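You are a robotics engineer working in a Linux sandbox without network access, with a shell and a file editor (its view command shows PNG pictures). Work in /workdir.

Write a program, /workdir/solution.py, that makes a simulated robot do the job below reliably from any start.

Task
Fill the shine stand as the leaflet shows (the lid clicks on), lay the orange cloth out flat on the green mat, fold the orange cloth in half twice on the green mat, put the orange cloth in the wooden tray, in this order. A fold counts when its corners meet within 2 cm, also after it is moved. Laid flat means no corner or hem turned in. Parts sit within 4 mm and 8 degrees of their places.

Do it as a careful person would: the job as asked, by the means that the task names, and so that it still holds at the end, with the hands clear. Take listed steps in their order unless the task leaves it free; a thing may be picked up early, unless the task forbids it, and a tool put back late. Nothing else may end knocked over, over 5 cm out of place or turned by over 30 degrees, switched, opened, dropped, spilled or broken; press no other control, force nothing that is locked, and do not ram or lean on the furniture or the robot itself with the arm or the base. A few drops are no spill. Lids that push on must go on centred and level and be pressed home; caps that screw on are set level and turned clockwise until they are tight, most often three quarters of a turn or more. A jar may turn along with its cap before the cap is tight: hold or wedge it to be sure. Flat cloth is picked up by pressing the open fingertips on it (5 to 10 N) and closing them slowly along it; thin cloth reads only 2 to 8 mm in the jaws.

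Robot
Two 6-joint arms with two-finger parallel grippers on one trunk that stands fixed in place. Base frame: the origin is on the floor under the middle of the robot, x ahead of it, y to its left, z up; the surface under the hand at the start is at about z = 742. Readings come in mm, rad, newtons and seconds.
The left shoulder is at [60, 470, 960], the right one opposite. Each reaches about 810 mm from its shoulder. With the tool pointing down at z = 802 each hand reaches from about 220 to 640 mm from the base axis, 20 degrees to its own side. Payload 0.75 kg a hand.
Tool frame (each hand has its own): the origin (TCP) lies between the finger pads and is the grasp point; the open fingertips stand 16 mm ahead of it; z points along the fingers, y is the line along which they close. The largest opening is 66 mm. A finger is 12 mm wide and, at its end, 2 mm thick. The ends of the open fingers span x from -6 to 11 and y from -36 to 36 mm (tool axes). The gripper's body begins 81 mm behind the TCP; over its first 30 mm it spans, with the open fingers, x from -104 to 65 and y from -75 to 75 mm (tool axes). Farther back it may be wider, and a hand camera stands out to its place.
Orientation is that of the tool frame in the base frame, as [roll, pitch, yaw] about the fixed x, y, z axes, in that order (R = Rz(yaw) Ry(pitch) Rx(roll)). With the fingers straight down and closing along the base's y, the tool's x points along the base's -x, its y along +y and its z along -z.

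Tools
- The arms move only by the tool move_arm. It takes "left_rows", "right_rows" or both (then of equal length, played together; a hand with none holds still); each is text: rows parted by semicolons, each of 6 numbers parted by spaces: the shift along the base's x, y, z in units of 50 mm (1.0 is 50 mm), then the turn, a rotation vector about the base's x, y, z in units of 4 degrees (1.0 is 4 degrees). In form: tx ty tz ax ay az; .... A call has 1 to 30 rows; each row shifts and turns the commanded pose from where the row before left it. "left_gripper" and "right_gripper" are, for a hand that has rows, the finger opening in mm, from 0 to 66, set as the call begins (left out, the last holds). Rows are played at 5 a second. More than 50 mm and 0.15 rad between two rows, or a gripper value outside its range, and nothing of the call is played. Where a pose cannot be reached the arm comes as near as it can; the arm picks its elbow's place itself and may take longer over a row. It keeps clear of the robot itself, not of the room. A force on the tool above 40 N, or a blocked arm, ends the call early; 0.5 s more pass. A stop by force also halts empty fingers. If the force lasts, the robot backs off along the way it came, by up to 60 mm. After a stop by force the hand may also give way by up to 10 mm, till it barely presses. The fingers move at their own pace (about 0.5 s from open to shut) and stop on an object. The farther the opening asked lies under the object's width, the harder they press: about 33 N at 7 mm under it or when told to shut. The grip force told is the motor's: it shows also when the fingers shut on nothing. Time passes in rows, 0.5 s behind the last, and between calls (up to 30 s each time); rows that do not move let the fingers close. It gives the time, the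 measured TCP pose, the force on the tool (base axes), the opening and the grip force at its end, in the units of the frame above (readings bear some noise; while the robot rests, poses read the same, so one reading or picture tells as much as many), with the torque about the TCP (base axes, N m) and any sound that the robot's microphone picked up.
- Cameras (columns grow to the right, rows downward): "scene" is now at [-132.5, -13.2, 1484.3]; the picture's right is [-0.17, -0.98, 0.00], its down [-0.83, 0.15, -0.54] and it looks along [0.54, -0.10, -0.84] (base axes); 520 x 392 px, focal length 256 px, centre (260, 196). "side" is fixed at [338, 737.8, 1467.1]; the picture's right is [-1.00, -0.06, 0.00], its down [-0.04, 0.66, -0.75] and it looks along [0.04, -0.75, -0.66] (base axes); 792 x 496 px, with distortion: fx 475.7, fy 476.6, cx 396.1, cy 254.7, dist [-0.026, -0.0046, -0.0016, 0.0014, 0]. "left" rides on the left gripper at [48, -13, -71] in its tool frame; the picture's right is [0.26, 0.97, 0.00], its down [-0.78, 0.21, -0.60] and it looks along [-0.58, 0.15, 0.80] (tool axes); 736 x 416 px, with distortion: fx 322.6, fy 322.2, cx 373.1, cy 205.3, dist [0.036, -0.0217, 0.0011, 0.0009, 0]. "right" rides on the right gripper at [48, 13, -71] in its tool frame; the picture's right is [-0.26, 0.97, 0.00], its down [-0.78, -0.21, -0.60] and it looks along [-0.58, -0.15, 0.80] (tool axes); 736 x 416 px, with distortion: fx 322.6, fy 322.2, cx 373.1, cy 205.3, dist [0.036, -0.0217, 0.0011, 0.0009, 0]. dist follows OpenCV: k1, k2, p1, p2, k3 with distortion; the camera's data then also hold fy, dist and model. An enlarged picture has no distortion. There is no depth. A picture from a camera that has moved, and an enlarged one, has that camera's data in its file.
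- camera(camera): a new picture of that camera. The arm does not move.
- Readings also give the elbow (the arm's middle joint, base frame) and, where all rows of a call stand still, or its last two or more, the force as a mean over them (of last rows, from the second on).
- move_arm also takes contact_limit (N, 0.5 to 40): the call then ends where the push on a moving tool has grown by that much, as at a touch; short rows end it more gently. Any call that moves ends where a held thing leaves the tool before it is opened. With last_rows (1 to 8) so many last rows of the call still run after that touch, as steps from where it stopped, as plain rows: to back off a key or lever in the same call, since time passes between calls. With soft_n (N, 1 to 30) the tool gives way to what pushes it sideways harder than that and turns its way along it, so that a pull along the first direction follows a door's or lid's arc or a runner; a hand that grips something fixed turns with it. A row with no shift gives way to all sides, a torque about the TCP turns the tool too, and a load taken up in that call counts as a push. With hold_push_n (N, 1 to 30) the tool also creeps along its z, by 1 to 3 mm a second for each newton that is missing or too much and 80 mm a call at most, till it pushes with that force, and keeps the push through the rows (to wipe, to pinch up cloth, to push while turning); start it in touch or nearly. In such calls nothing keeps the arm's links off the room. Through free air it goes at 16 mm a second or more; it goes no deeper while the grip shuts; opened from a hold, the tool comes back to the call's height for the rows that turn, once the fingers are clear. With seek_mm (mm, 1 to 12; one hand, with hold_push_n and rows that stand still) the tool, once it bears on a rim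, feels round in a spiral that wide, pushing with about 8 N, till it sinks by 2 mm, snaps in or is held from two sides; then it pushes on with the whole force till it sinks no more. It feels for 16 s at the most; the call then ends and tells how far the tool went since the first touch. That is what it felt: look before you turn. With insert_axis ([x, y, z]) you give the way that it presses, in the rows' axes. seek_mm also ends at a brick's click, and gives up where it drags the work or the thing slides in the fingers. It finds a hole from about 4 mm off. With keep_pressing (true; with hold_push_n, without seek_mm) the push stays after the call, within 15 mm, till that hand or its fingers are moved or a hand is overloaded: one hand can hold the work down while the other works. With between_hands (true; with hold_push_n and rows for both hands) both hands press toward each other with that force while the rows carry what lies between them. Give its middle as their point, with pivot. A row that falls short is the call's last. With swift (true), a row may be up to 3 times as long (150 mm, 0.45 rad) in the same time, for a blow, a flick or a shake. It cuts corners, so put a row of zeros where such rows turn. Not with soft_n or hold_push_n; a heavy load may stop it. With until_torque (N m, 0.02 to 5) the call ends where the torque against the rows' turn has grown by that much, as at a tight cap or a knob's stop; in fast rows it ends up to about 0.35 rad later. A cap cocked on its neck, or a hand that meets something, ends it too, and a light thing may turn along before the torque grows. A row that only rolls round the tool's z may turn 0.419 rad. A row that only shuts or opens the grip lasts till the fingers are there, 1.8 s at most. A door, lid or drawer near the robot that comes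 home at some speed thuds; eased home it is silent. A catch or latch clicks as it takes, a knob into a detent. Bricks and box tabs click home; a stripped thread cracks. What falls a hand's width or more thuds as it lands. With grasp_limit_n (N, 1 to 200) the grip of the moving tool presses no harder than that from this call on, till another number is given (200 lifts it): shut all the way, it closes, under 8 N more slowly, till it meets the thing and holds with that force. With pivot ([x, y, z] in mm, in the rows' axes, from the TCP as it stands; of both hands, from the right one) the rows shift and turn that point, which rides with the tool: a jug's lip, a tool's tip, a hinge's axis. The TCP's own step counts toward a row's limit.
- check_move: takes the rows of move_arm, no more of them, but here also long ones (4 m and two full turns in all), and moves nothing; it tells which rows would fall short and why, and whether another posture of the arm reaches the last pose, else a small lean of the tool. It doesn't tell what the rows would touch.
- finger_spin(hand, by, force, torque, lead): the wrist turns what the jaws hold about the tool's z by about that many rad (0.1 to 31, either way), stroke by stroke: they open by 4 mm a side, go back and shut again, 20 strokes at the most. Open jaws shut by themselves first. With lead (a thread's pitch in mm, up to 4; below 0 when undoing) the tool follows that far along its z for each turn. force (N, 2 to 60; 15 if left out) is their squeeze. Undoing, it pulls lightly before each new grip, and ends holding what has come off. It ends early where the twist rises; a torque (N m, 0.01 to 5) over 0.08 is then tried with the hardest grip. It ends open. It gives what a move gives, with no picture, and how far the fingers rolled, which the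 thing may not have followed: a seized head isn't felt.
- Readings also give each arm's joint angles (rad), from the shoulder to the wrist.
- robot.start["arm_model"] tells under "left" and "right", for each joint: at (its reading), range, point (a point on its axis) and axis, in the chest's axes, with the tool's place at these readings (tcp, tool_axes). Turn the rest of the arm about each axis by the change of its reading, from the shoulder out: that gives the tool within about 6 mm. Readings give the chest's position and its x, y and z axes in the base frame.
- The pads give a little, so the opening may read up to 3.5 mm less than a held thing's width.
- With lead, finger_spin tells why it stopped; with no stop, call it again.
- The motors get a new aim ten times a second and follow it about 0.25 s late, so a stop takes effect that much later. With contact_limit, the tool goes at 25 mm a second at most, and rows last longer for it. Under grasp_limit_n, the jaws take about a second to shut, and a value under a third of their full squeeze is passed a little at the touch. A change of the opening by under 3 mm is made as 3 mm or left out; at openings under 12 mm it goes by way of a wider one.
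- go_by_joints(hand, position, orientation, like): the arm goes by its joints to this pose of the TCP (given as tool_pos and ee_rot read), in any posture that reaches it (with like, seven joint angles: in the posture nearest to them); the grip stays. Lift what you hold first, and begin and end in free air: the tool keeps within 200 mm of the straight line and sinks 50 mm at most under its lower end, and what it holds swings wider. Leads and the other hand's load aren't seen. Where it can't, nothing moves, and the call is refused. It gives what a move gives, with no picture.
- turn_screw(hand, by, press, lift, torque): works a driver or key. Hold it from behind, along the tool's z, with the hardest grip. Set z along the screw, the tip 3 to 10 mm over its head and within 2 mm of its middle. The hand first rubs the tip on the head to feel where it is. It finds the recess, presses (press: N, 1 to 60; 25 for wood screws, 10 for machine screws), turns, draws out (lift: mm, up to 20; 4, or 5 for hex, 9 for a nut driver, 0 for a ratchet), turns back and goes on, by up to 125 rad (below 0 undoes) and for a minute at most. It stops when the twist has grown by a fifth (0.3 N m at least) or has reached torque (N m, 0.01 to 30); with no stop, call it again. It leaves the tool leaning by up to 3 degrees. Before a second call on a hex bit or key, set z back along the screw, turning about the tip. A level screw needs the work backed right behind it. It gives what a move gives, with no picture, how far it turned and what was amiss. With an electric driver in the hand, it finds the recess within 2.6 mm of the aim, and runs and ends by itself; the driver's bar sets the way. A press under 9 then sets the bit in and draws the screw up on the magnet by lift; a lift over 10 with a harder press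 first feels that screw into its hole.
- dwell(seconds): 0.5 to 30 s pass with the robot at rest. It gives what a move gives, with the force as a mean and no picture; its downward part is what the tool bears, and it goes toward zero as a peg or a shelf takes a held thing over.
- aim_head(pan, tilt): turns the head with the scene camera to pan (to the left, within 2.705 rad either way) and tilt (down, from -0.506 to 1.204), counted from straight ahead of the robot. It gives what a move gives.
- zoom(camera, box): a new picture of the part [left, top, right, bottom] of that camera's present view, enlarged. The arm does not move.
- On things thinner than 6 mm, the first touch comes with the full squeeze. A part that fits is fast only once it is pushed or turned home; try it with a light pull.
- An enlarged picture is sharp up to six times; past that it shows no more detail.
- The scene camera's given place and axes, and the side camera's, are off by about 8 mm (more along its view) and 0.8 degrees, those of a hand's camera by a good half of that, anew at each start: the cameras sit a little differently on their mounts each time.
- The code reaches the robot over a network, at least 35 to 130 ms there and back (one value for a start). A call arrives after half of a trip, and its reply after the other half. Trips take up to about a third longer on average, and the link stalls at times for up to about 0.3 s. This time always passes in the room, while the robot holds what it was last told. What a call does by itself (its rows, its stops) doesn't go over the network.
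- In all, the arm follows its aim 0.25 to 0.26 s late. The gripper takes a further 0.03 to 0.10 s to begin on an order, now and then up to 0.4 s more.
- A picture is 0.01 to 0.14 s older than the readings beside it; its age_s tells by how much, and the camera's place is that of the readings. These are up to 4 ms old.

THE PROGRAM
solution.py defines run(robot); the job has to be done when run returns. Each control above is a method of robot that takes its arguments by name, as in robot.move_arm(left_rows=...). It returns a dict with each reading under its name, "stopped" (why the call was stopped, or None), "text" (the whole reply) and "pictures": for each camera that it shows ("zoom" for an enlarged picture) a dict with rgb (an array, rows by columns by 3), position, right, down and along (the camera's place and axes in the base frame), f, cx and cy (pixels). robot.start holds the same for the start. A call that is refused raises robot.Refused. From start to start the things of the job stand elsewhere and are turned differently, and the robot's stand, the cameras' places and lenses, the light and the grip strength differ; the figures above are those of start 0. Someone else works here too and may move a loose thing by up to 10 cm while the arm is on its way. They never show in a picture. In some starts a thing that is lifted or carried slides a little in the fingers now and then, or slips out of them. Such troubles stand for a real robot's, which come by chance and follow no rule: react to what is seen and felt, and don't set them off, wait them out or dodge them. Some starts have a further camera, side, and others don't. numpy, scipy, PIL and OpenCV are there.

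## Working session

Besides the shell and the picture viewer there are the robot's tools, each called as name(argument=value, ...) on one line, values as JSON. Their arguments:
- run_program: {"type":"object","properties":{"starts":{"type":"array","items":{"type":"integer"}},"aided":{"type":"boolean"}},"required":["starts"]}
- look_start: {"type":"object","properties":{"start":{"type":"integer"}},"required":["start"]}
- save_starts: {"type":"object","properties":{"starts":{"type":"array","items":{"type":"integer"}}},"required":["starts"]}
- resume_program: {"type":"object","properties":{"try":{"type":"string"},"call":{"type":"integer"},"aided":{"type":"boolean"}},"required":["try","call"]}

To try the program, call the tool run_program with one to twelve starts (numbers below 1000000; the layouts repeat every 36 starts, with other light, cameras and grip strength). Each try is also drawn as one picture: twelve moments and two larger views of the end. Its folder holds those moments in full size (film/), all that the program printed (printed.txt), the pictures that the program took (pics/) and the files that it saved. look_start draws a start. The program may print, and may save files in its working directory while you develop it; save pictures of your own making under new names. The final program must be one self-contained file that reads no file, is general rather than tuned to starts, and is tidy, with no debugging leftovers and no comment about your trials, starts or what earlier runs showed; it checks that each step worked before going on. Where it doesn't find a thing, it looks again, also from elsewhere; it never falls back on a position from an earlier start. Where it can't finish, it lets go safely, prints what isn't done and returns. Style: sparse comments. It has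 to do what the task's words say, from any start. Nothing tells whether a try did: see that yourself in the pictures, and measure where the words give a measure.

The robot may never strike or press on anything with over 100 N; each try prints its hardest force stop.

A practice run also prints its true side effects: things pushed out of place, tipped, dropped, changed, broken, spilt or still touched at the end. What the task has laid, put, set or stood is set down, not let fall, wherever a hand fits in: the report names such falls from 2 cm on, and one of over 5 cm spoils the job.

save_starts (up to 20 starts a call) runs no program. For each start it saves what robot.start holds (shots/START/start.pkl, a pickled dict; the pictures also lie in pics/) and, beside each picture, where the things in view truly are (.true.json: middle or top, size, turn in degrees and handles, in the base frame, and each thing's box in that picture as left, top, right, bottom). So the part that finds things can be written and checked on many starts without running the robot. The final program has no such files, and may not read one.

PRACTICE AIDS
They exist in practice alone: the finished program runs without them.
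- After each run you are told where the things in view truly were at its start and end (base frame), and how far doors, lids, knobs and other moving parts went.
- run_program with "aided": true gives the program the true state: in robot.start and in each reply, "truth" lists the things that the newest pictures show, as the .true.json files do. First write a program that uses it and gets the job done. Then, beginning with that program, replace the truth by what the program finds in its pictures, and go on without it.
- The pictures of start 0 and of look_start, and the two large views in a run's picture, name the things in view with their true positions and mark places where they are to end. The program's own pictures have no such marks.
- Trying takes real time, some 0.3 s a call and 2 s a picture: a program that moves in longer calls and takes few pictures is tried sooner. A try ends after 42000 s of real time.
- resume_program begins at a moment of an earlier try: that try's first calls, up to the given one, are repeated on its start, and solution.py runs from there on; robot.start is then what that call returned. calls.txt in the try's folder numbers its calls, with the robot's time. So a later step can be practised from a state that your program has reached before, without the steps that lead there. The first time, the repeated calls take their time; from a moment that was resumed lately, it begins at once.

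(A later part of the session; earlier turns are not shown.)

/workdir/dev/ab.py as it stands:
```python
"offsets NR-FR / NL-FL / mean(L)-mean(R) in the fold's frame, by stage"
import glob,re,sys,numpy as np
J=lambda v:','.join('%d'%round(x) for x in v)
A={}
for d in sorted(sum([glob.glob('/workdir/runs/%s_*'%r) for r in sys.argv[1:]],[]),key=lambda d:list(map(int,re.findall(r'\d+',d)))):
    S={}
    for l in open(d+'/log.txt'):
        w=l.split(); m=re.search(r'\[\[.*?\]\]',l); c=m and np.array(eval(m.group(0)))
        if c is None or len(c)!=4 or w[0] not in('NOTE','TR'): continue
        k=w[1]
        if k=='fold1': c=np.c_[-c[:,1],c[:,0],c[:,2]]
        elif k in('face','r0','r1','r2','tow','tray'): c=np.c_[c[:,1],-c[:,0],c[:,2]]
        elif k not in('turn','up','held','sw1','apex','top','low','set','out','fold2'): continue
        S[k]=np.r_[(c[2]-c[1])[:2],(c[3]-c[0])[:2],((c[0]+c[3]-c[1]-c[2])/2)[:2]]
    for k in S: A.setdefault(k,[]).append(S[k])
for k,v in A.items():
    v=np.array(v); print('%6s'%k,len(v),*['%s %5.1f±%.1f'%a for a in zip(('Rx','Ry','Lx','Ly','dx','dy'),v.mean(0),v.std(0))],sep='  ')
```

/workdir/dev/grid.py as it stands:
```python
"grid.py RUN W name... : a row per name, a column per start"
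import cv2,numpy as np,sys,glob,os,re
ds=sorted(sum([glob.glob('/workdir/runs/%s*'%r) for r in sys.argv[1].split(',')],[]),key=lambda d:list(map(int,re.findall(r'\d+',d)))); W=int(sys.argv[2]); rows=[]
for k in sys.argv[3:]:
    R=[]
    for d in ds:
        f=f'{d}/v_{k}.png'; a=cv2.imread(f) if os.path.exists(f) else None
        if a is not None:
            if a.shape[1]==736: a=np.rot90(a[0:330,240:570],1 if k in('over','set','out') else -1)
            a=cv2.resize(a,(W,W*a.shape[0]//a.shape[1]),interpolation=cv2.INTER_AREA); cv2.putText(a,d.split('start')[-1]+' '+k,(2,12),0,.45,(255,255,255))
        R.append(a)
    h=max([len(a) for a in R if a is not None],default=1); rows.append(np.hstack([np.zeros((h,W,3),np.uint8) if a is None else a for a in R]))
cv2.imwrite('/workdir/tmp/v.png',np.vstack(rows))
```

run_program(starts=[0,3,4,5,6,8,9,11,12,13,14,16], aided=true)

```text
start 0: the program ran to its end; ended at 264 s after 179 calls; force stops 0; side effects: none; picture: runs/078_start0/film.png
truly, at the start (base frame, mm): small wax tin middle [300.0, 303.0, 754.0], turned -103.0 degrees; white lotion bottle middle [324.0, 372.0, 775.0], turned -62.0 degrees; red shine brush middle [318.0, 179.0, 755.0], turned 57.0 degrees; dauber middle [405.0, 330.0, 797.0], turned -90.0 degrees; blue tin lid middle [480.0, 353.0, 745.0], turned -23.0 degrees; orange cloth middle [514.0, -100.0, 753.0], its own corners [[633.0, -42.0, 745.0], [636.0, -200.0, 743.0], [414.0, -211.0, 743.0], [396.0, 55.0, 743.0]], 52% lying open; green mat top [495.0, -100.0, 742.0], turned -90.0 degrees; wooden tray top [465.0, -450.0, 745.0], turned -90.0 degrees; steel shank middle [355.0, 450.0, 762.0], turned 0.0 degrees
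truly, at the end (base frame, mm): small wax tin middle [300.0, 303.0, 754.0], turned -103.0 degrees; white lotion bottle middle [324.0, 372.0, 775.0], turned -62.0 degrees; red shine brush middle [318.0, 179.0, 755.0], turned 57.0 degrees; dauber middle [405.0, 330.0, 797.0], turned -90.0 degrees; blue tin lid middle [480.0, 353.0, 745.0], turned -23.0 degrees; orange cloth middle [461.0, -444.0, 749.0], its own corners [[549.0, -376.0, 755.0], [543.0, -365.0, 746.0], [546.0, -366.0, 747.0], [538.0, -377.0, 752.0]], 27% lying open; wooden tray top [465.0, -450.0, 745.0], turned -90.0 degrees; steel shank middle [355.0, 450.0, 762.0], turned 0.0 degrees; cork filler middle [460.0, 450.0, 762.0], turned 0.0 degrees; wooden tray middle [465.0, -450.0, 753.0], turned -90.0 degrees

start 3: the program ran to its end; ended at 265 s after 172 calls; force stops 0; side effects: none; picture: runs/078_start3/film.png
truly, at the start (base frame, mm): small wax tin middle [305.0, 183.0, 754.0], turned 148.0 degrees; white lotion bottle middle [502.0, 366.0, 775.0], turned 154.0 degrees; red shine brush middle [406.0, 233.0, 755.0], turned -81.0 degrees; dauber middle [405.0, 330.0, 797.0], turned -90.0 degrees; blue tin lid middle [332.0, 305.0, 745.0], turned -2.0 degrees; orange cloth middle [461.0, -102.0, 753.0], its own corners [[550.0, -2.0, 744.0], [613.0, -147.0, 743.0], [410.0, -242.0, 743.0], [287.0, -8.0, 743.0]], 52% lying open; green mat top [495.0, -100.0, 742.0], turned -90.0 degrees; wooden tray top [465.0, -450.0, 745.0], turned -90.0 degrees; steel shank middle [355.0, 450.0, 762.0], turned 0.0 degrees; cork filler middle [460.0, 450.0, 762.0], turned 0.0 degrees; pale heel lift middle [355.0, 541.0, 763.0], turned -90.0 degrees; dark heel lift middle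 [460.0, 541.0, 763.0], turned -90.0 degrees
truly, at the end (base frame, mm): small wax tin middle [305.0, 183.0, 754.0], turned 148.0 degrees; white lotion bottle middle [502.0, 366.0, 775.0], turned 154.0 degrees; red shine brush middle [406.0, 233.0, 755.0], turned -81.0 degrees; blue tin lid middle [332.0, 305.0, 745.0], turned -2.0 degrees; orange cloth middle [461.0, -447.0, 750.0], its own corners [[549.0, -377.0, 753.0], [543.0, -372.0, 746.0], [548.0, -373.0, 747.0], [542.0, -380.0, 751.0]], 26% lying open; green mat top [495.0, -100.0, 742.0], turned -90.0 degrees; wooden tray top [465.0, -450.0, 745.0], turned -90.0 degrees; steel shank middle [355.0, 450.0, 762.0], turned 0.0 degrees; cork filler middle [460.0, 450.0, 762.0], turned 0.0 degrees; wooden tray middle [465.0, -450.0, 753.0], turned -90.0 degrees

start 4: the program ran to its end; ended at 268 s after 177 calls; force stops 0; side effects: none; picture: runs/078_start4/film.png
truly, at the start (base frame, mm): small wax tin middle [480.0, 358.0, 754.0], turned 55.0 degrees; white lotion bottle middle [297.0, 305.0, 775.0], turned -129.0 degrees; red shine brush middle [370.0, 193.0, 755.0], turned 87.0 degrees; dauber middle [405.0, 330.0, 797.0], turned -90.0 degrees; blue tin lid middle [298.0, 380.0, 745.0], turned 7.0 degrees; orange cloth middle [519.0, -73.0, 753.0], its own corners [[587.0, 42.0, 745.0], [676.0, -89.0, 743.0], [500.0, -219.0, 743.0], [331.0, -14.0, 743.0]], 52% lying open; green mat top [495.0, -100.0, 742.0], turned -90.0 degrees; wooden tray top [465.0, -450.0, 745.0], turned -90.0 degrees; cork filler middle [460.0, 450.0, 762.0], turned 0.0 degrees; steel shank middle [355.0, 450.0, 762.0], turned 0.0 degrees; dark heel lift middle [460.0, 541.0, 763.0], turned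 -90.0 degrees; pale heel lift middle [355.0, 541.0, 763.0], turned -90.0 degrees; steel toe plate middle [566.0, 538.0, 761.0], turned -90.0 degrees
truly, at the end (base frame, mm): small wax tin middle [480.0, 358.0, 754.0], turned 55.0 degrees; white lotion bottle middle [297.0, 305.0, 775.0], turned -129.0 degrees; red shine brush middle [370.0, 193.0, 755.0], turned 87.0 degrees; dauber middle [405.0, 330.0, 797.0], turned -90.0 degrees; blue tin lid middle [298.0, 380.0, 745.0], turned 7.0 degrees; orange cloth middle [464.0, -449.0, 749.0], its own corners [[551.0, -382.0, 754.0], [546.0, -371.0, 746.0], [550.0, -371.0, 747.0], [540.0, -380.0, 752.0]], 27% lying open; green mat top [495.0, -100.0, 742.0], turned -90.0 degrees; wooden tray top [465.0, -450.0, 745.0], turned -90.0 degrees; steel shank middle [355.0, 450.0, 762.0], turned 0.0 degrees; pale heel lift middle [355.0, 541.0, 763.0], turned -90.0 degrees; dark heel lift middle [355.0, 636.0, 763.0], turned -90.0 degrees; cork filler middle [460.0, 450.0, 762.0], turned 0.0 degrees; dark heel lift middle [460.0, 541.0, 763.0], turned -90.0 degrees; wooden tray middle [465.0, -450.0, 753.0], turned -90.0 degrees; pale heel lift middle [460.0, 636.0, 763.0], turned -90.0 degrees; steel toe plate middle [566.0, 538.0, 761.0], turned -90.0 degrees

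start 5: the program ran to its end; ended at 252 s after 169 calls; force stops 0; side effects: none; picture: runs/078_start5/film.png
truly, at the start (base frame, mm): small wax tin middle [346.0, 110.0, 754.0], turned 154.0 degrees; white lotion bottle middle [350.0, 237.0, 775.0], turned -147.0 degrees; red shine brush middle [446.0, 107.0, 756.0], turned 115.0 degrees; dauber middle [455.0, 280.0, 797.0], turned -90.0 degrees; blue tin lid middle [590.0, 302.0, 745.0], turned -35.0 degrees; orange cloth middle [527.0, -128.0, 753.0], its own corners [[588.0, -11.0, 744.0], [685.0, -136.0, 743.0], [512.0, -275.0, 743.0], [336.0, -83.0, 743.0]], 51% lying open; green mat top [545.0, -150.0, 742.0], turned -90.0 degrees; wooden tray top [515.0, -500.0, 745.0], turned -90.0 degrees; steel shank middle [405.0, 400.0, 762.0], turned 0.0 degrees; cork filler middle [510.0, 400.0, 762.0], turned 0.0 degrees; pale heel lift middle [405.0, 491.0, 763.0], turned -90.0 degrees
truly, at the end (base frame, mm): small wax tin middle [346.0, 110.0, 754.0], turned 154.0 degrees; white lotion bottle middle [350.0, 237.0, 775.0], turned -147.0 degrees; red shine brush middle [446.0, 108.0, 756.0], turned 115.0 degrees; dauber middle [455.0, 280.0, 797.0], turned -90.0 degrees; blue tin lid middle [590.0, 302.0, 745.0], turned -35.0 degrees; orange cloth middle [507.0, -492.0, 750.0], its own corners [[598.0, -421.0, 754.0], [582.0, -419.0, 746.0], [592.0, -420.0, 746.0], [588.0, -418.0, 753.0]], 26% lying open; green mat top [545.0, -150.0, 742.0], turned -90.0 degrees; wooden tray top [515.0, -500.0, 745.0], turned -90.0 degrees; pale heel lift middle [405.0, 491.0, 763.0], turned -90.0 degrees; steel shank middle [405.0, 400.0, 762.0], turned 0.0 degrees; dark heel lift middle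 [405.0, 586.0, 763.0], turned -90.0 degrees; dark heel lift middle [510.0, 491.0, 763.0], turned -90.0 degrees; cork filler middle [510.0, 400.0, 762.0], turned 0.0 degrees; pale heel lift middle [510.0, 586.0, 763.0], turned -90.0 degrees; wooden tray middle [515.0, -500.0, 753.0], turned -90.0 degrees; steel toe plate middle [616.0, 488.0, 761.0], turned -90.0 degrees

start 6: the program ran to its end; ended at 256 s after 174 calls; force stops 0; side effects: none; picture: runs/078_start6/film.png
truly, at the start (base frame, mm): small wax tin middle [318.0, 138.0, 756.0], turned -92.0 degrees; white lotion bottle middle [314.0, 367.0, 775.0], turned -25.0 degrees; red shine brush middle [323.0, 255.0, 755.0], turned 140.0 degrees; dauber middle [405.0, 330.0, 797.0], turned -90.0 degrees; blue tin lid middle [543.0, 363.0, 745.0], turned -177.0 degrees; orange cloth middle [486.0, -140.0, 753.0], its own corners [[595.0, -63.0, 744.0], [622.0, -219.0, 743.0], [403.0, -266.0, 743.0], [335.0, -11.0, 743.0]], 52% lying open; green mat top [495.0, -100.0, 742.0], turned -90.0 degrees; wooden tray top [465.0, -450.0, 745.0], turned -90.0 degrees; steel shank middle [355.0, 450.0, 762.0], turned 0.0 degrees; cork filler middle [460.0, 450.0, 762.0], turned 0.0 degrees
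truly, at the end (base frame, mm): small wax tin middle [318.0, 138.0, 756.0], turned -92.0 degrees; white lotion bottle middle [314.0, 367.0, 775.0], turned -25.0 degrees; red shine brush middle [323.0, 255.0, 755.0], turned 140.0 degrees; dauber middle [405.0, 330.0, 797.0], turned -90.0 degrees; blue tin lid middle [543.0, 363.0, 745.0], turned -177.0 degrees; orange cloth middle [463.0, -448.0, 749.0], its own corners [[546.0, -377.0, 756.0], [543.0, -369.0, 746.0], [548.0, -370.0, 746.0], [537.0, -379.0, 753.0]], 27% lying open; green mat top [495.0, -100.0, 742.0], turned -90.0 degrees; wooden tray top [465.0, -450.0, 745.0], turned -90.0 degrees; steel shank middle [355.0, 450.0, 762.0], turned 0.0 degrees; pale heel lift middle [355.0, 541.0, 763.0], turned -90.0 degrees; cork filler middle [460.0, 450.0, 762.0], turned 0.0 degrees; dark heel lift middle [460.0, 541.0, 763.0], turned -90.0 degrees; wooden tray middle [465.0, -450.0, 753.0], turned -90.0 degrees; steel toe plate middle [566.0, 538.0, 761.0], turned -90.0 degrees; ribbed top piece middle [565.0, 636.0, 763.0], turned -90.0 degrees

start 8: the program ran to its end; ended at 263 s after 168 calls; force stops 0; side effects: none; picture: runs/078_start8/film.png
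truly, at the start (base frame, mm): small wax tin middle [295.0, 96.0, 754.0], turned 152.0 degrees; white lotion bottle middle [288.0, 283.0, 775.0], turned -95.0 degrees; red shine brush middle [386.0, 135.0, 755.0], turned 112.0 degrees; dauber middle [405.0, 230.0, 797.0], turned -90.0 degrees; blue tin lid middle [295.0, 210.0, 745.0], turned -87.0 degrees; orange cloth middle [543.0, -167.0, 753.0], its own corners [[643.0, -81.0, 744.0], [688.0, -232.0, 743.0], [471.0, -297.0, 743.0], [381.0, -54.0, 743.0]], 52% lying open; green mat top [495.0, -200.0, 742.0], turned -90.0 degrees; wooden tray top [465.0, -550.0, 745.0], turned -90.0 degrees; steel shank middle [355.0, 350.0, 762.0], turned 0.0 degrees; cork filler middle [460.0, 350.0, 762.0], turned 0.0 degrees; pale heel lift middle [355.0, 441.0, 763.0], turned -90.0 degrees
truly, at the end (base frame, mm): small wax tin middle [295.0, 96.0, 754.0], turned 152.0 degrees; white lotion bottle middle [288.0, 283.0, 775.0], turned -95.0 degrees; red shine brush middle [386.0, 135.0, 755.0], turned 112.0 degrees; dauber middle [405.0, 230.0, 797.0], turned -90.0 degrees; blue tin lid middle [295.0, 210.0, 745.0], turned -87.0 degrees; orange cloth middle [458.0, -543.0, 750.0], its own corners [[546.0, -468.0, 753.0], [541.0, -475.0, 746.0], [547.0, -477.0, 746.0], [534.0, -464.0, 750.0]], 26% lying open; green mat top [495.0, -200.0, 742.0], turned -90.0 degrees; wooden tray top [465.0, -550.0, 745.0], turned -90.0 degrees; pale heel lift middle [355.0, 441.0, 763.0], turned -90.0 degrees; steel shank middle [355.0, 350.0, 762.0], turned 0.0 degrees; dark heel lift middle [460.0, 441.0, 763.0], turned -90.0 degrees; cork filler middle [460.0, 350.0, 762.0], turned 0.0 degrees; wooden tray middle [465.0, -550.0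, 753.0], turned -90.0 degrees; steel toe plate middle [566.0, 438.0, 761.0], turned -90.0 degrees

start 9: the program ran to its end; ended at 266 s after 176 calls; force stops 0; side effects: none; picture: runs/078_start9/film.png
truly, at the start (base frame, mm): small wax tin middle [344.0, 170.0, 754.0], turned -172.0 degrees; white lotion bottle middle [506.0, 380.0, 775.0], turned -176.0 degrees; red shine brush middle [409.0, 196.0, 755.0], turned -93.0 degrees; dauber middle [405.0, 330.0, 797.0], turned -90.0 degrees; blue tin lid middle [342.0, 270.0, 745.0], turned 82.0 degrees; orange cloth middle [488.0, -37.0, 753.0], its own corners [[560.0, 77.0, 744.0], [645.0, -59.0, 743.0], [465.0, -181.0, 743.0], [301.0, 25.0, 743.0]], 52% lying open; green mat top [495.0, -100.0, 742.0], turned -90.0 degrees; wooden tray top [465.0, -450.0, 745.0], turned -90.0 degrees; steel shank middle [355.0, 450.0, 762.0], turned 0.0 degrees; wooden tray middle [465.0, -450.0, 753.0], turned -90.0 degrees; cork filler middle [460.0, 450.0, 762.0], turned 0.0 degrees
truly, at the end (base frame, mm): small wax tin middle [344.0, 170.0, 754.0], turned -172.0 degrees; white lotion bottle middle [506.0, 380.0, 775.0], turned -176.0 degrees; red shine brush middle [409.0, 196.0, 755.0], turned -93.0 degrees; orange cloth middle [463.0, -450.0, 749.0], its own corners [[551.0, -382.0, 755.0], [542.0, -369.0, 746.0], [546.0, -369.0, 746.0], [537.0, -381.0, 752.0]], 27% lying open; green mat top [495.0, -100.0, 742.0], turned -90.0 degrees; wooden tray top [465.0, -450.0, 745.0], turned -90.0 degrees; steel shank middle [355.0, 450.0, 762.0], turned 0.0 degrees; cork filler middle [460.0, 450.0, 762.0], turned 0.0 degrees; wooden tray middle [465.0, -450.0, 753.0], turned -90.0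 degrees; steel toe plate middle [566.0, 538.0, 761.0], turned -90.0 degrees

start 11: the program ran to its end; ended at 257 s after 174 calls; force stops 0; side effects: none; picture: runs/078_start11/film.png
truly, at the start (base frame, mm): small wax tin middle [325.0, 147.0, 754.0], turned -152.0 degrees; white lotion bottle middle [306.0, 364.0, 775.0], turned -131.0 degrees; red shine brush middle [414.0, 207.0, 755.0], turned -83.0 degrees; dauber middle [405.0, 330.0, 797.0], turned -90.0 degrees; blue tin lid middle [334.0, 255.0, 745.0], turned 135.0 degrees; orange cloth middle [540.0, -94.0, 752.0], its own corners [[645.0, -12.0, 744.0], [682.0, -166.0, 743.0], [461.0, -225.0, 743.0], [384.0, 28.0, 743.0]], 53% lying open; green mat top [495.0, -100.0, 742.0], turned -90.0 degrees; wooden tray top [465.0, -450.0, 745.0], turned -90.0 degrees; steel shank middle [355.0, 450.0, 762.0], turned 0.0 degrees; cork filler middle [460.0, 450.0, 762.0], turned 0.0 degrees; pale heel lift middle [355.0, 541.0, 763.0], turned -90.0 degrees; dark heel lift middle [460.0, 541.0, 763.0], turned -90.0 degrees
truly, at the end (base frame, mm): small wax tin middle [325.0, 147.0, 754.0], turned -152.0 degrees; white lotion bottle middle [306.0, 364.0, 775.0], turned -131.0 degrees; red shine brush middle [414.0, 207.0, 755.0], turned -83.0 degrees; dauber middle [405.0, 330.0, 797.0], turned -90.0 degrees; blue tin lid middle [334.0, 255.0, 745.0], turned 135.0 degrees; orange cloth middle [464.0, -448.0, 750.0], its own corners [[546.0, -372.0, 755.0], [539.0, -367.0, 746.0], [544.0, -366.0, 746.0], [535.0, -375.0, 752.0]], 26% lying open; green mat top [495.0, -100.0, 742.0], turned -90.0 degrees; wooden tray top [465.0, -450.0, 745.0], turned -90.0 degrees;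 steel shank middle [355.0, 450.0, 762.0], turned 0.0 degrees; pale heel lift middle [355.0, 541.0, 763.0], turned -90.0 degrees; cork filler middle [460.0, 450.0, 762.0], turned 0.0 degrees; wooden tray middle [465.0, -450.0, 753.0], turned -90.0 degrees

start 12: the program ran to its end; ended at 284 s after 186 calls; force stops 0; side effects: none; picture: runs/078_start12/film.png
truly, at the start (base frame, mm): small wax tin middle [349.0, 92.0, 754.0], turned -71.0 degrees; white lotion bottle middle [372.0, 274.0, 775.0], turned 178.0 degrees; red shine brush middle [445.0, 120.0, 755.0], turned -109.0 degrees; dauber middle [455.0, 230.0, 797.0], turned -90.0 degrees; blue tin lid middle [451.0, 293.0, 745.0], turned 69.0 degrees; orange cloth middle [505.0, -187.0, 753.0], its own corners [[593.0, -87.0, 744.0], [657.0, -232.0, 743.0], [455.0, -328.0, 743.0], [330.0, -96.0, 743.0]], 52% lying open; green mat top [545.0, -200.0, 742.0], turned -90.0 degrees; wooden tray top [515.0, -550.0, 745.0], turned -90.0 degrees; wooden tray middle [515.0, -550.0, 753.0], turned -90.0 degrees; steel shank middle [405.0, 350.0, 762.0], turned 0.0 degrees
truly, at the end (base frame, mm): small wax tin middle [349.0, 92.0, 754.0], turned -71.0 degrees; white lotion bottle middle [372.0, 274.0, 775.0], turned 178.0 degrees; red shine brush middle [445.0, 120.0, 755.0], turned -109.0 degrees; dauber middle [455.0, 230.0, 797.0], turned -90.0 degrees; blue tin lid middle [451.0, 293.0, 745.0], turned 69.0 degrees; orange cloth middle [509.0, -539.0, 750.0], its own corners [[592.0, -462.0, 754.0], [590.0, -467.0, 746.0], [596.0, -465.0, 747.0], [584.0, -464.0, 751.0]], 26% lying open; green mat top [545.0, -200.0, 742.0], turned -90.0 degrees; wooden tray top [515.0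, -550.0, 745.0], turned -90.0 degrees; pale heel lift middle [405.0, 441.0, 763.0], turned -90.0 degrees; dark heel lift middle [405.0, 536.0, 763.0], turned -90.0 degrees; steel shank middle [405.0, 350.0, 762.0], turned 0.0 degrees; dark heel lift middle [510.0, 441.0, 763.0], turned -90.0 degrees; pale heel lift middle [510.0, 536.0, 763.0], turned -90.0 degrees; wooden tray middle [515.0, -550.0, 753.0], turned -90.0 degrees; cork filler middle [510.0, 350.0, 762.0], turned 0.0 degrees; steel toe plate middle [616.0, 438.0, 761.0], turned -90.0 degrees

start 13: the program ran to its end; ended at 264 s after 173 calls; force stops 0; side effects: none; picture: runs/078_start13/film.png
truly, at the start (base frame, mm): small wax tin middle [331.0, 129.0, 754.0], turned -23.0 degrees; white lotion bottle middle [351.0, 288.0, 775.0], turned -96.0 degrees; red shine brush middle [439.0, 118.0, 755.0], turned 20.0 degrees; dauber middle [455.0, 280.0, 797.0], turned -90.0 degrees; blue tin lid middle [340.0, 217.0, 745.0], turned -145.0 degrees; orange cloth middle [578.0, -201.0, 753.0], its own corners [[678.0, -114.0, 744.0], [723.0, -265.0, 743.0], [512.0, -332.0, 743.0], [418.0, -89.0, 743.0]], 52% lying open; green mat top [545.0, -150.0, 742.0], turned -90.0 degrees; wooden tray top [515.0, -500.0, 745.0], turned -90.0 degrees; steel shank middle [405.0, 400.0, 762.0], turned 0.0 degrees; cork filler middle [510.0, 400.0, 762.0], turned 0.0 degrees; pale heel lift middle [405.0, 491.0, 763.0], turned -90.0 degrees
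truly, at the end (base frame, mm): small wax tin middle [331.0, 129.0, 754.0], turned -23.0 degrees; white lotion bottle middle [351.0, 288.0, 775.0], turned -96.0 degrees; red shine brush middle [439.0, 118.0, 755.0], turned 20.0 degrees; dauber middle [455.0, 280.0, 797.0], turned -90.0 degrees; blue tin lid middle [340.0, 217.0, 745.0], turned -145.0 degrees; orange cloth middle [514.0, -505.0, 750.0], its own corners [[607.0, -433.0, 753.0], [596.0, -438.0, 746.0], [603.0, -438.0, 747.0], [596.0, -436.0, 751.0]], 26% lying open; green mat top [545.0, -150.0, 742.0], turned -90.0 degrees; wooden tray top [515.0, -500.0, 745.0], turned -90.0 degrees; cork filler middle [510.0, 400.0, 762.0], turned 0.0 degrees; wooden tray middle [515.0, -500.0, 753.0], turned -90.0 degrees; steel toe plate middle [616.0, 488.0, 761.0], turned -90.0 degrees

start 14: the program ran to its end; ended at 259 s after 172 calls; force stops 0; side effects: none; picture: runs/078_start14/film.png
truly, at the start (base frame, mm): small wax tin middle [255.0, 252.0, 754.0], turned 127.0 degrees; white lotion bottle middle [319.0, 380.0, 775.0], turned 158.0 degrees; red shine brush middle [340.0, 201.0, 755.0], turned -108.0 degrees; dauber middle [355.0, 330.0, 797.0], turned -90.0 degrees; blue tin lid middle [245.0, 359.0, 745.0], turned -142.0 degrees; orange cloth middle [498.0, -142.0, 753.0], its own corners [[602.0, -55.0, 744.0], [644.0, -208.0, 743.0], [432.0, -278.0, 743.0], [331.0, -29.0, 743.0]], 53% lying open; green mat top [445.0, -100.0, 742.0], turned -90.0 degrees; wooden tray top [415.0, -450.0, 745.0], turned -90.0 degrees; cork filler middle [410.0, 450.0, 762.0], turned 0.0 degrees; steel shank middle [305.0, 450.0, 762.0], turned 0.0 degrees; dark heel lift middle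 [410.0, 541.0, 763.0], turned -90.0 degrees; pale heel lift middle [305.0, 541.0, 763.0], turned -90.0 degrees; steel toe plate middle [516.0, 538.0, 761.0], turned -90.0 degrees
truly, at the end (base frame, mm): small wax tin middle [255.0, 252.0, 754.0], turned 127.0 degrees; white lotion bottle middle [319.0, 380.0, 775.0], turned 158.0 degrees; red shine brush middle [340.0, 201.0, 755.0], turned -108.0 degrees; dauber middle [355.0, 330.0, 797.0], turned -90.0 degrees; blue tin lid middle [245.0, 359.0, 745.0], turned -142.0 degrees; orange cloth middle [410.0, -446.0, 750.0], its own corners [[493.0, -370.0, 755.0], [490.0, -372.0, 746.0], [497.0, -372.0, 746.0], [486.0, -373.0, 752.0]], 27% lying open; green mat top [445.0, -100.0, 742.0], turned -90.0 degrees; wooden tray top [415.0, -450.0, 745.0], turned -90.0 degrees; steel shank middle [305.0, 450.0, 762.0], turned 0.0 degrees; pale heel lift middle [305.0, 541.0, 763.0], turned -90.0 degrees; cork filler middle [410.0, 450.0, 762.0], turned 0.0 degrees; dark heel lift middle [410.0, 541.0, 763.0], turned -90.0 degrees; wooden tray middle [415.0, -450.0, 753.0], turned -90.0 degrees; pale heel lift middle [410.0, 636.0, 763.0], turned -90.0 degrees; steel toe plate middle [516.0, 538.0, 761.0], turned -90.0 degrees; ribbed top piece middle [515.0, 636.0, 763.0], turned -90.0 degrees

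start 16: the program ran to its end; ended at 476 s after 300 calls; force stops 0; side effects: none; picture: runs/078_start16/film.png
truly, at the start (base frame, mm): small wax tin middle [370.0, 123.0, 754.0], turned -35.0 degrees; white lotion bottle middle [333.0, 210.0, 775.0], turned 98.0 degrees; red shine brush middle [458.0, 164.0, 755.0], turned -83.0 degrees; dauber middle [455.0, 280.0, 797.0], turned -90.0 degrees; blue tin lid middle [340.0, 331.0, 745.0], turned -174.0 degrees; orange cloth middle [585.0, -178.0, 753.0], its own corners [[694.0, -101.0, 744.0], [722.0, -257.0, 743.0], [508.0, -303.0, 743.0], [433.0, -51.0, 743.0]], 52% lying open; green mat top [545.0, -150.0, 742.0], turned -90.0 degrees; wooden tray top [515.0, -500.0, 745.0], turned -90.0 degrees; steel shank middle [405.0, 400.0, 762.0], turned 0.0 degrees; cork filler middle [510.0, 400.0, 762.0], turned 0.0 degrees
truly, at the end (base frame, mm): small wax tin middle [370.0, 123.0, 754.0], turned -35.0 degrees; white lotion bottle middle [333.0, 210.0, 775.0], turned 98.0 degrees; red shine brush middle [458.0, 164.0, 755.0], turned -83.0 degrees; dauber middle [455.0, 280.0, 797.0], turned -90.0 degrees; blue tin lid middle [340.0, 331.0, 745.0], turned -174.0 degrees; orange cloth middle [508.0, -496.0, 751.0], its own corners [[599.0, -426.0, 755.0], [591.0, -425.0, 747.0], [592.0, -426.0, 746.0], [581.0, -420.0, 754.0]], 25% lying open; green mat top [545.0, -150.0, 742.0], turned -90.0 degrees; wooden tray top [515.0, -500.0, 745.0], turned -90.0 degrees; pale heel lift middle [405.0, 491.0, 763.0], turned -90.0 degrees; dark heel lift middle [405.0, 586.0, 763.0], turned -90.0 degrees; dark heel lift middle [510.0, 491.0, 763.0], turned -90.0 degrees; cork filler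 middle [510.0, 400.0, 762.0], turned 0.0 degrees; pale heel lift middle [510.0, 586.0, 763.0], turned -90.0 degrees; wooden tray middle [515.0, -500.0, 753.0], turned -90.0 degrees; steel toe plate middle [616.0, 488.0, 761.0], turned -90.0 degrees; ribbed top piece middle [615.0, 586.0, 763.0], turned -90.0 degrees
Laying the cloth out again: a move was cut short
```

```bash
cd /workdir; python3 dev/rep.py 078; python3 dev/ab.py 078
```

```text
0:  z2 e204  0.98  z2 e207  0.99  F1 14 (-1,-10,0|4,-12,1)  turn 9,-2  up 8,-1 S139[-12,8,0]  held [21,16] 9,3 2.3  drift [-32,-6,0] -4  F2 20 (-4,4|-12,-1|0,-3|-9,6)  jaw 3.1  END 15 dy 19,6,3  !DONE
3:  z2 e201  0.99  z2 e202  0.99  F1 11 (-2,-9,1|-1,-10,0)  turn 9,-1  up 9,0 S139[-13,8,0]  held [24,22] 6,5 2.7  drift [-23,-7,0] 4  F2 18 (6,4|-7,5|3,0|-4,6)  jaw 9.6  END 10 dy 19,8,7  !DONE
4:  z1 e202  0.98  z1 e204  0.98  F1 10 (-1,-8,1|1,-10,1)  turn 9,-1  up 7,2 S138[-11,9,0]  held [26,19] 6,5 2.4  drift [-24,-5,0] 2  F2 17 (1,2|-9,0|-1,-5|-5,7)  jaw 3.2  END 14 dy 18,10,4  !DONE
5:  z2 e208  0.99  z2 e212  1.0  F1 9 (0,-3,1|-2,-8,0)  turn 5,-1  up 4,-1 S137[-11,8,0]  held [26,23] 3,4 2.6  drift [-21,-8,0] 13  F2 16 (4,0|-4,10|0,-2|-5,0)  jaw 7.0  END 18 dy 12,5,12  !DONE
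6:  z2 e202  0.98  z2 e205  0.99  F1 13 (-5,-11,0|4,-10,1)  turn 10,-3  up 8,-2 S136[-11,6,0]  held [25,18] 9,0 2.4  drift [-24,-6,0] -3  F2 19 (-2,7|-11,-1|-2,-5|-10,8)  jaw 3.2  END 16 dy 15,5,4  !DONE
8:  z1 e205  1.0  z1 e209  1.0  F1 10 (9,-4,2|0,-8,1)  turn 5,10  up 4,9 S141[-12,8,0]  held [24,15] 3,6 2.3  drift [-22,-6,0] 11  F2 16 (8,9|-4,3|1,-4|-5,5)  jaw 3.4  END 19 dy 4,-3,15  !DONE
9:  z3 e205  0.99  z3 e207  0.99  F1 10 (0,-7,1|-1,-10,0)  turn 7,-1  up 7,3 S140[-11,8,0]  held [24,19] 4,5 2.4  drift [-25,-6,0] 1  F2 15 (-4,3|-9,4|0,-1|-6,10)  jaw 3.4  END 18 dy 18,9,4  !DONE
11:  z2 e200  0.98  z2 e208  1.0  F1 13 (5,-7,3|1,-12,1)  turn 8,5  up 7,6 S144[-10,3,0]  held [25,21] 6,5 2.4  drift [-23,-7,0] 7  F2 16 (3,4|-9,5|0,-1|-6,8)  jaw 3.1  END 14 dy 15,7,5  !DONE
12:  z1 e209  0.95  z1 e215  0.98  F1 12 (0,-8,2|0,-11,0)  turn 8,1  up 8,0 S136[-13,11,0]  held [26,18] 7,3 2.4  drift [-21,-7,0] 0  F2 19 (0,6|-12,3|-1,-2|-8,8)  jaw 6.2  END 13 dy 7,-2,7  !DONE
13:  z3 e210  0.99  z1 e217  1.0  F1 9 (1,-5,2|-4,-7,0)  turn 5,2  up 4,4 S142[-12,3,0]  held [25,20] 4,7 2.7  drift [-24,-7,0] 12  F2 15 (-1,-1|-6,8|-2,-1|-5,6)  jaw 3.0  END 14 dy 2,-4,3  !DONE
14:  z1 e184  0.98  z1 e188  0.99  F1 13 (-3,-8,0|0,-12,0)  turn 8,-3  up 8,1 S137[-10,8,0]  held [24,21] 7,3 2.6  drift [-15,-7,0] 8  F2 18 (3,4|-11,4|0,-1|-5,9)  jaw 9.1  END 13 dy 12,2,5  !DONE
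16:  z3 e202  0.99  z3 e206  1.0  F1 9 (5,-3,2|0,-9,0)  turn 4,5  !REFUSED 68 go_by_joints it found no way there; nothing moved  up 4,6 S141[-12,9,0]  !TEXT 93 right hand out of reach, approached as far as the arm can: row  !SAY fold_again a move was cut short  !TEXT 99 right hand out of reach, approached as far as the arm can: row  turn_over 91,-12  z1 e202  1.0  z1 e207  1.0  F1 9 (-2,3,-3|-7,3,-3)  turn -4,1  up -3,6 S136[-8,5,0]  held [31,13] -5,14 2.3  drift [-19,-4,0] 11  F2 21 (-11,-11|2,-1|-2,-3|2,6)  jaw 3.4  END 19 dy -8,-6,-5  !DONE
 fold1  12  Rx   9.4±4.4  Ry  -0.6±3.1  Lx   6.9±3.9  Ly   0.1±3.8  dx -294.8±1.8  dy  -1.2±3.8
  turn  12  Rx   9.3±4.6  Ry  -1.4±3.2  Lx   6.6±3.6  Ly   0.6±3.6  dx -293.1±1.8  dy  13.5±7.1
    up  12  Rx   9.3±4.4  Ry  -0.9±3.4  Lx   5.9±3.2  Ly   2.2±3.3  dx -296.6±1.6  dy   5.2±3.7
  held  12  Rx   8.4±4.3  Ry  -2.9±3.2  Lx   4.8±3.6  Ly   5.6±1.3  dx -285.8±2.0  dy  31.5±4.0
   sw1  12  Rx   8.2±4.2  Ry  -2.1±3.2  Lx   7.0±2.8  Ly   3.8±1.7  dx -277.2±3.4  dy  19.8±6.3
  apex  12  Rx   8.5±4.2  Ry  -1.7±3.4  Lx   6.3±3.6  Ly   2.4±4.7  dx -235.5±2.5  dy  -6.0±4.9
   top  12  Rx   7.8±4.4  Ry  -3.3±2.7  Lx   2.8±1.7  Ly   2.7±4.9  dx -123.1±5.6  dy  21.3±2.7
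   low  12  Rx   7.8±4.4  Ry  -3.6±2.8  Lx  -6.6±5.7  Ly   0.1±5.8  dx  12.9±4.3  dy  23.2±2.5
   set  12  Rx   7.7±4.5  Ry  -4.2±2.9  Lx  -8.4±6.4  Ly   0.4±5.1  dx   1.6±1.2  dy  15.5±2.7
   out  12  Rx   7.3±4.3  Ry  -5.7±2.6  Lx  -5.7±6.5  Ly   3.7±4.1  dx   1.3±2.4  dy   4.2±3.9
 fold2  12  Rx   7.3±4.3  Ry  -5.6±2.7  Lx  -5.8±6.3  Ly   4.0±4.9  dx   1.4±2.3  dy   4.1±4.0
  face  12  Rx   7.3±3.7  Ry  -5.5±2.5  Lx  -5.8±6.1  Ly   4.2±4.6  dx   2.2±2.4  dy   4.8±3.9
    r0  12  Rx   7.5±4.1  Ry  -4.6±2.5  Lx  -6.0±5.5  Ly   3.4±5.0  dx   1.7±2.4  dy   4.8±3.9
    r1  12  Rx   7.4±4.0  Ry  -4.7±2.5  Lx  -5.8±5.5  Ly   3.7±5.0  dx   1.5±2.4  dy   4.7±3.9
    r2  12  Rx   7.7±3.8  Ry  -4.6±2.5  Lx  -5.4±5.6  Ly   4.1±5.4  dx   1.5±2.0  dy   4.5±3.8
   tow  12  Rx  -0.2±0.6  Ry  -6.0±2.1  Lx   0.1±2.6  Ly  10.5±3.2  dx  -1.7±4.4  dy   2.0±2.9
  tray  12  Rx  -0.3±1.0  Ry  -5.2±2.2  Lx  -0.1±3.0  Ly  10.8±2.9  dx  -3.0±6.8  dy   1.2±3.0
```

```bash
cd /workdir; cp src/cloth.py dev/cloth_078.py; grep -h "TR r[012]\|^shut" runs/078_start3/log.txt runs/078_start4/log.txt | cut -c1-200 | tail -14; grep -n -B3 -A3 REFUSED runs/078_start16/log.txt | cut -c1-200; grep -h go_by_joints runs/078_start1[36]/calls.txt | cut -c1-330; grep -h "TEXT close" runs/078_*/log.txt | sort -k5,5n | head -5;  grep -h "TEXT close" runs/078_*/log.txt | sort -k9,9n | head -5; python3 dev/grid.py 078 160 fold2 face hr gr h2 tray
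```

```text
shut 14 l 1.1 1.4 -1.2 F-1 3 9 o2.4 r 0.3 -0.7 -0.4 F-1 0 11 o2.4
shut 42 l -0.7 0.1 -1.0 F1 0 11 o2.4 r -0.4 0.3 0.3 F-1 -2 14 o2.4
shut 83 l 1.3 -0.7 2.8 F4 -6 -3 o2.4
TR r0 [[77,150,11],[79,137,1],[82,147,1],[76,140,10]] tip [1,0,12] lag [0,-1,0] F [-4,-2,4] [0.0, 25.8]
TR r1 [[77,151,11],[79,137,1],[82,147,1],[76,141,10]] tip [-1,27,12] lag [-1,0,0] F [-4,-2,3] [0.0, 25.8]
TR r2 [[78,151,11],[79,137,1],[82,147,1],[76,141,10]] tip [0,27,13] lag [0,0,0] F [-2,-1,2] [0.0, 9.6]
shut 160 r -0.3 0.2 -0.0 F-2 -1 2 o9.6
shut 14 l 2.4 0.4 -1.5 F-1 4 11 o2.4 r 1.2 -2.0 -0.4 F-1 0 11 o2.4
shut 43 l 1.5 0.2 -1.2 F3 -4 10 o2.4 r 1.3 -1.5 -0.2 F1 1 10 o2.2
shut 85 l 0.1 -0.8 1.7 F3 -5 -1 o2.2
TR r0 [[77,148,11],[82,137,1],[86,145,1],[73,142,8]] tip [2,1,12] lag [2,-1,0] F [-5,-3,6] [0.0, 26.2]
TR r1 [[78,147,11],[81,137,1],[86,145,1],[73,142,8]] tip [-3,28,12] lag [-2,1,-1] F [-7,-5,8] [0.0, 26.0]
TR r2 [[80,144,11],[82,137,1],[86,145,1],[73,142,8]] tip [-1,28,9] lag [-1,1,-4] F [-5,-2,4] [0.0, 3.2]
shut 165 r -1.4 0.8 -3.7 F-5 -2 4 o3.2
21-still 1007 0
22-NOTE turn FL,FR,NR,NL [[-174,-8,1],[118,-24,1],[127,-26,2],[-170,-3,3]] seen 
23-state turn at call 68
24:REFUSED 68 go_by_joints it found no way there; nothing moved
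25-still 1145 0
26-TR l0 [[42,174,1],[-250,176,1],[-259,178,2],[39,169,3]] tip [-4,4,10] lag [1,-1,1] F [-4,4,2] [26.0, 0.0]
27-TEXT close 80 gap 2 body 154 stand 16
1 1.8 s go_by_joints
2 3.7 s go_by_joints
66 116.6 s go_by_joints
104 162.7 s go_by_joints
118 184.4 s go_by_joints
126 193.8 s go_by_joints
1 1.8 s go_by_joints
2 3.6 s go_by_joints
94 148.2 s go_by_joints
100 157.5 s go_by_joints
101 158.4 s go_by_joints
193 332.1 s go_by_joints
231 378.6 s go_by_joints
245 398.9 s go_by_joints
254 408.3 s go_by_joints
TEXT close 101 gap 2 body 153 stand 44
TEXT close 151 gap 2 body 191 stand 74
TEXT close 154 gap 2 body 159 stand 102
TEXT close 154 gap 2 body 191 stand 74
TEXT close 155 gap 2 body 188 stand 75
TEXT close 111 gap 999 body 157 stand -13
TEXT close 120 gap 999 body 154 stand -13
TEXT close 116 gap 999 body 160 stand -12
TEXT close 107 gap 999 body 102 stand -11
TEXT close 112 gap 999 body 109 stand -10
```

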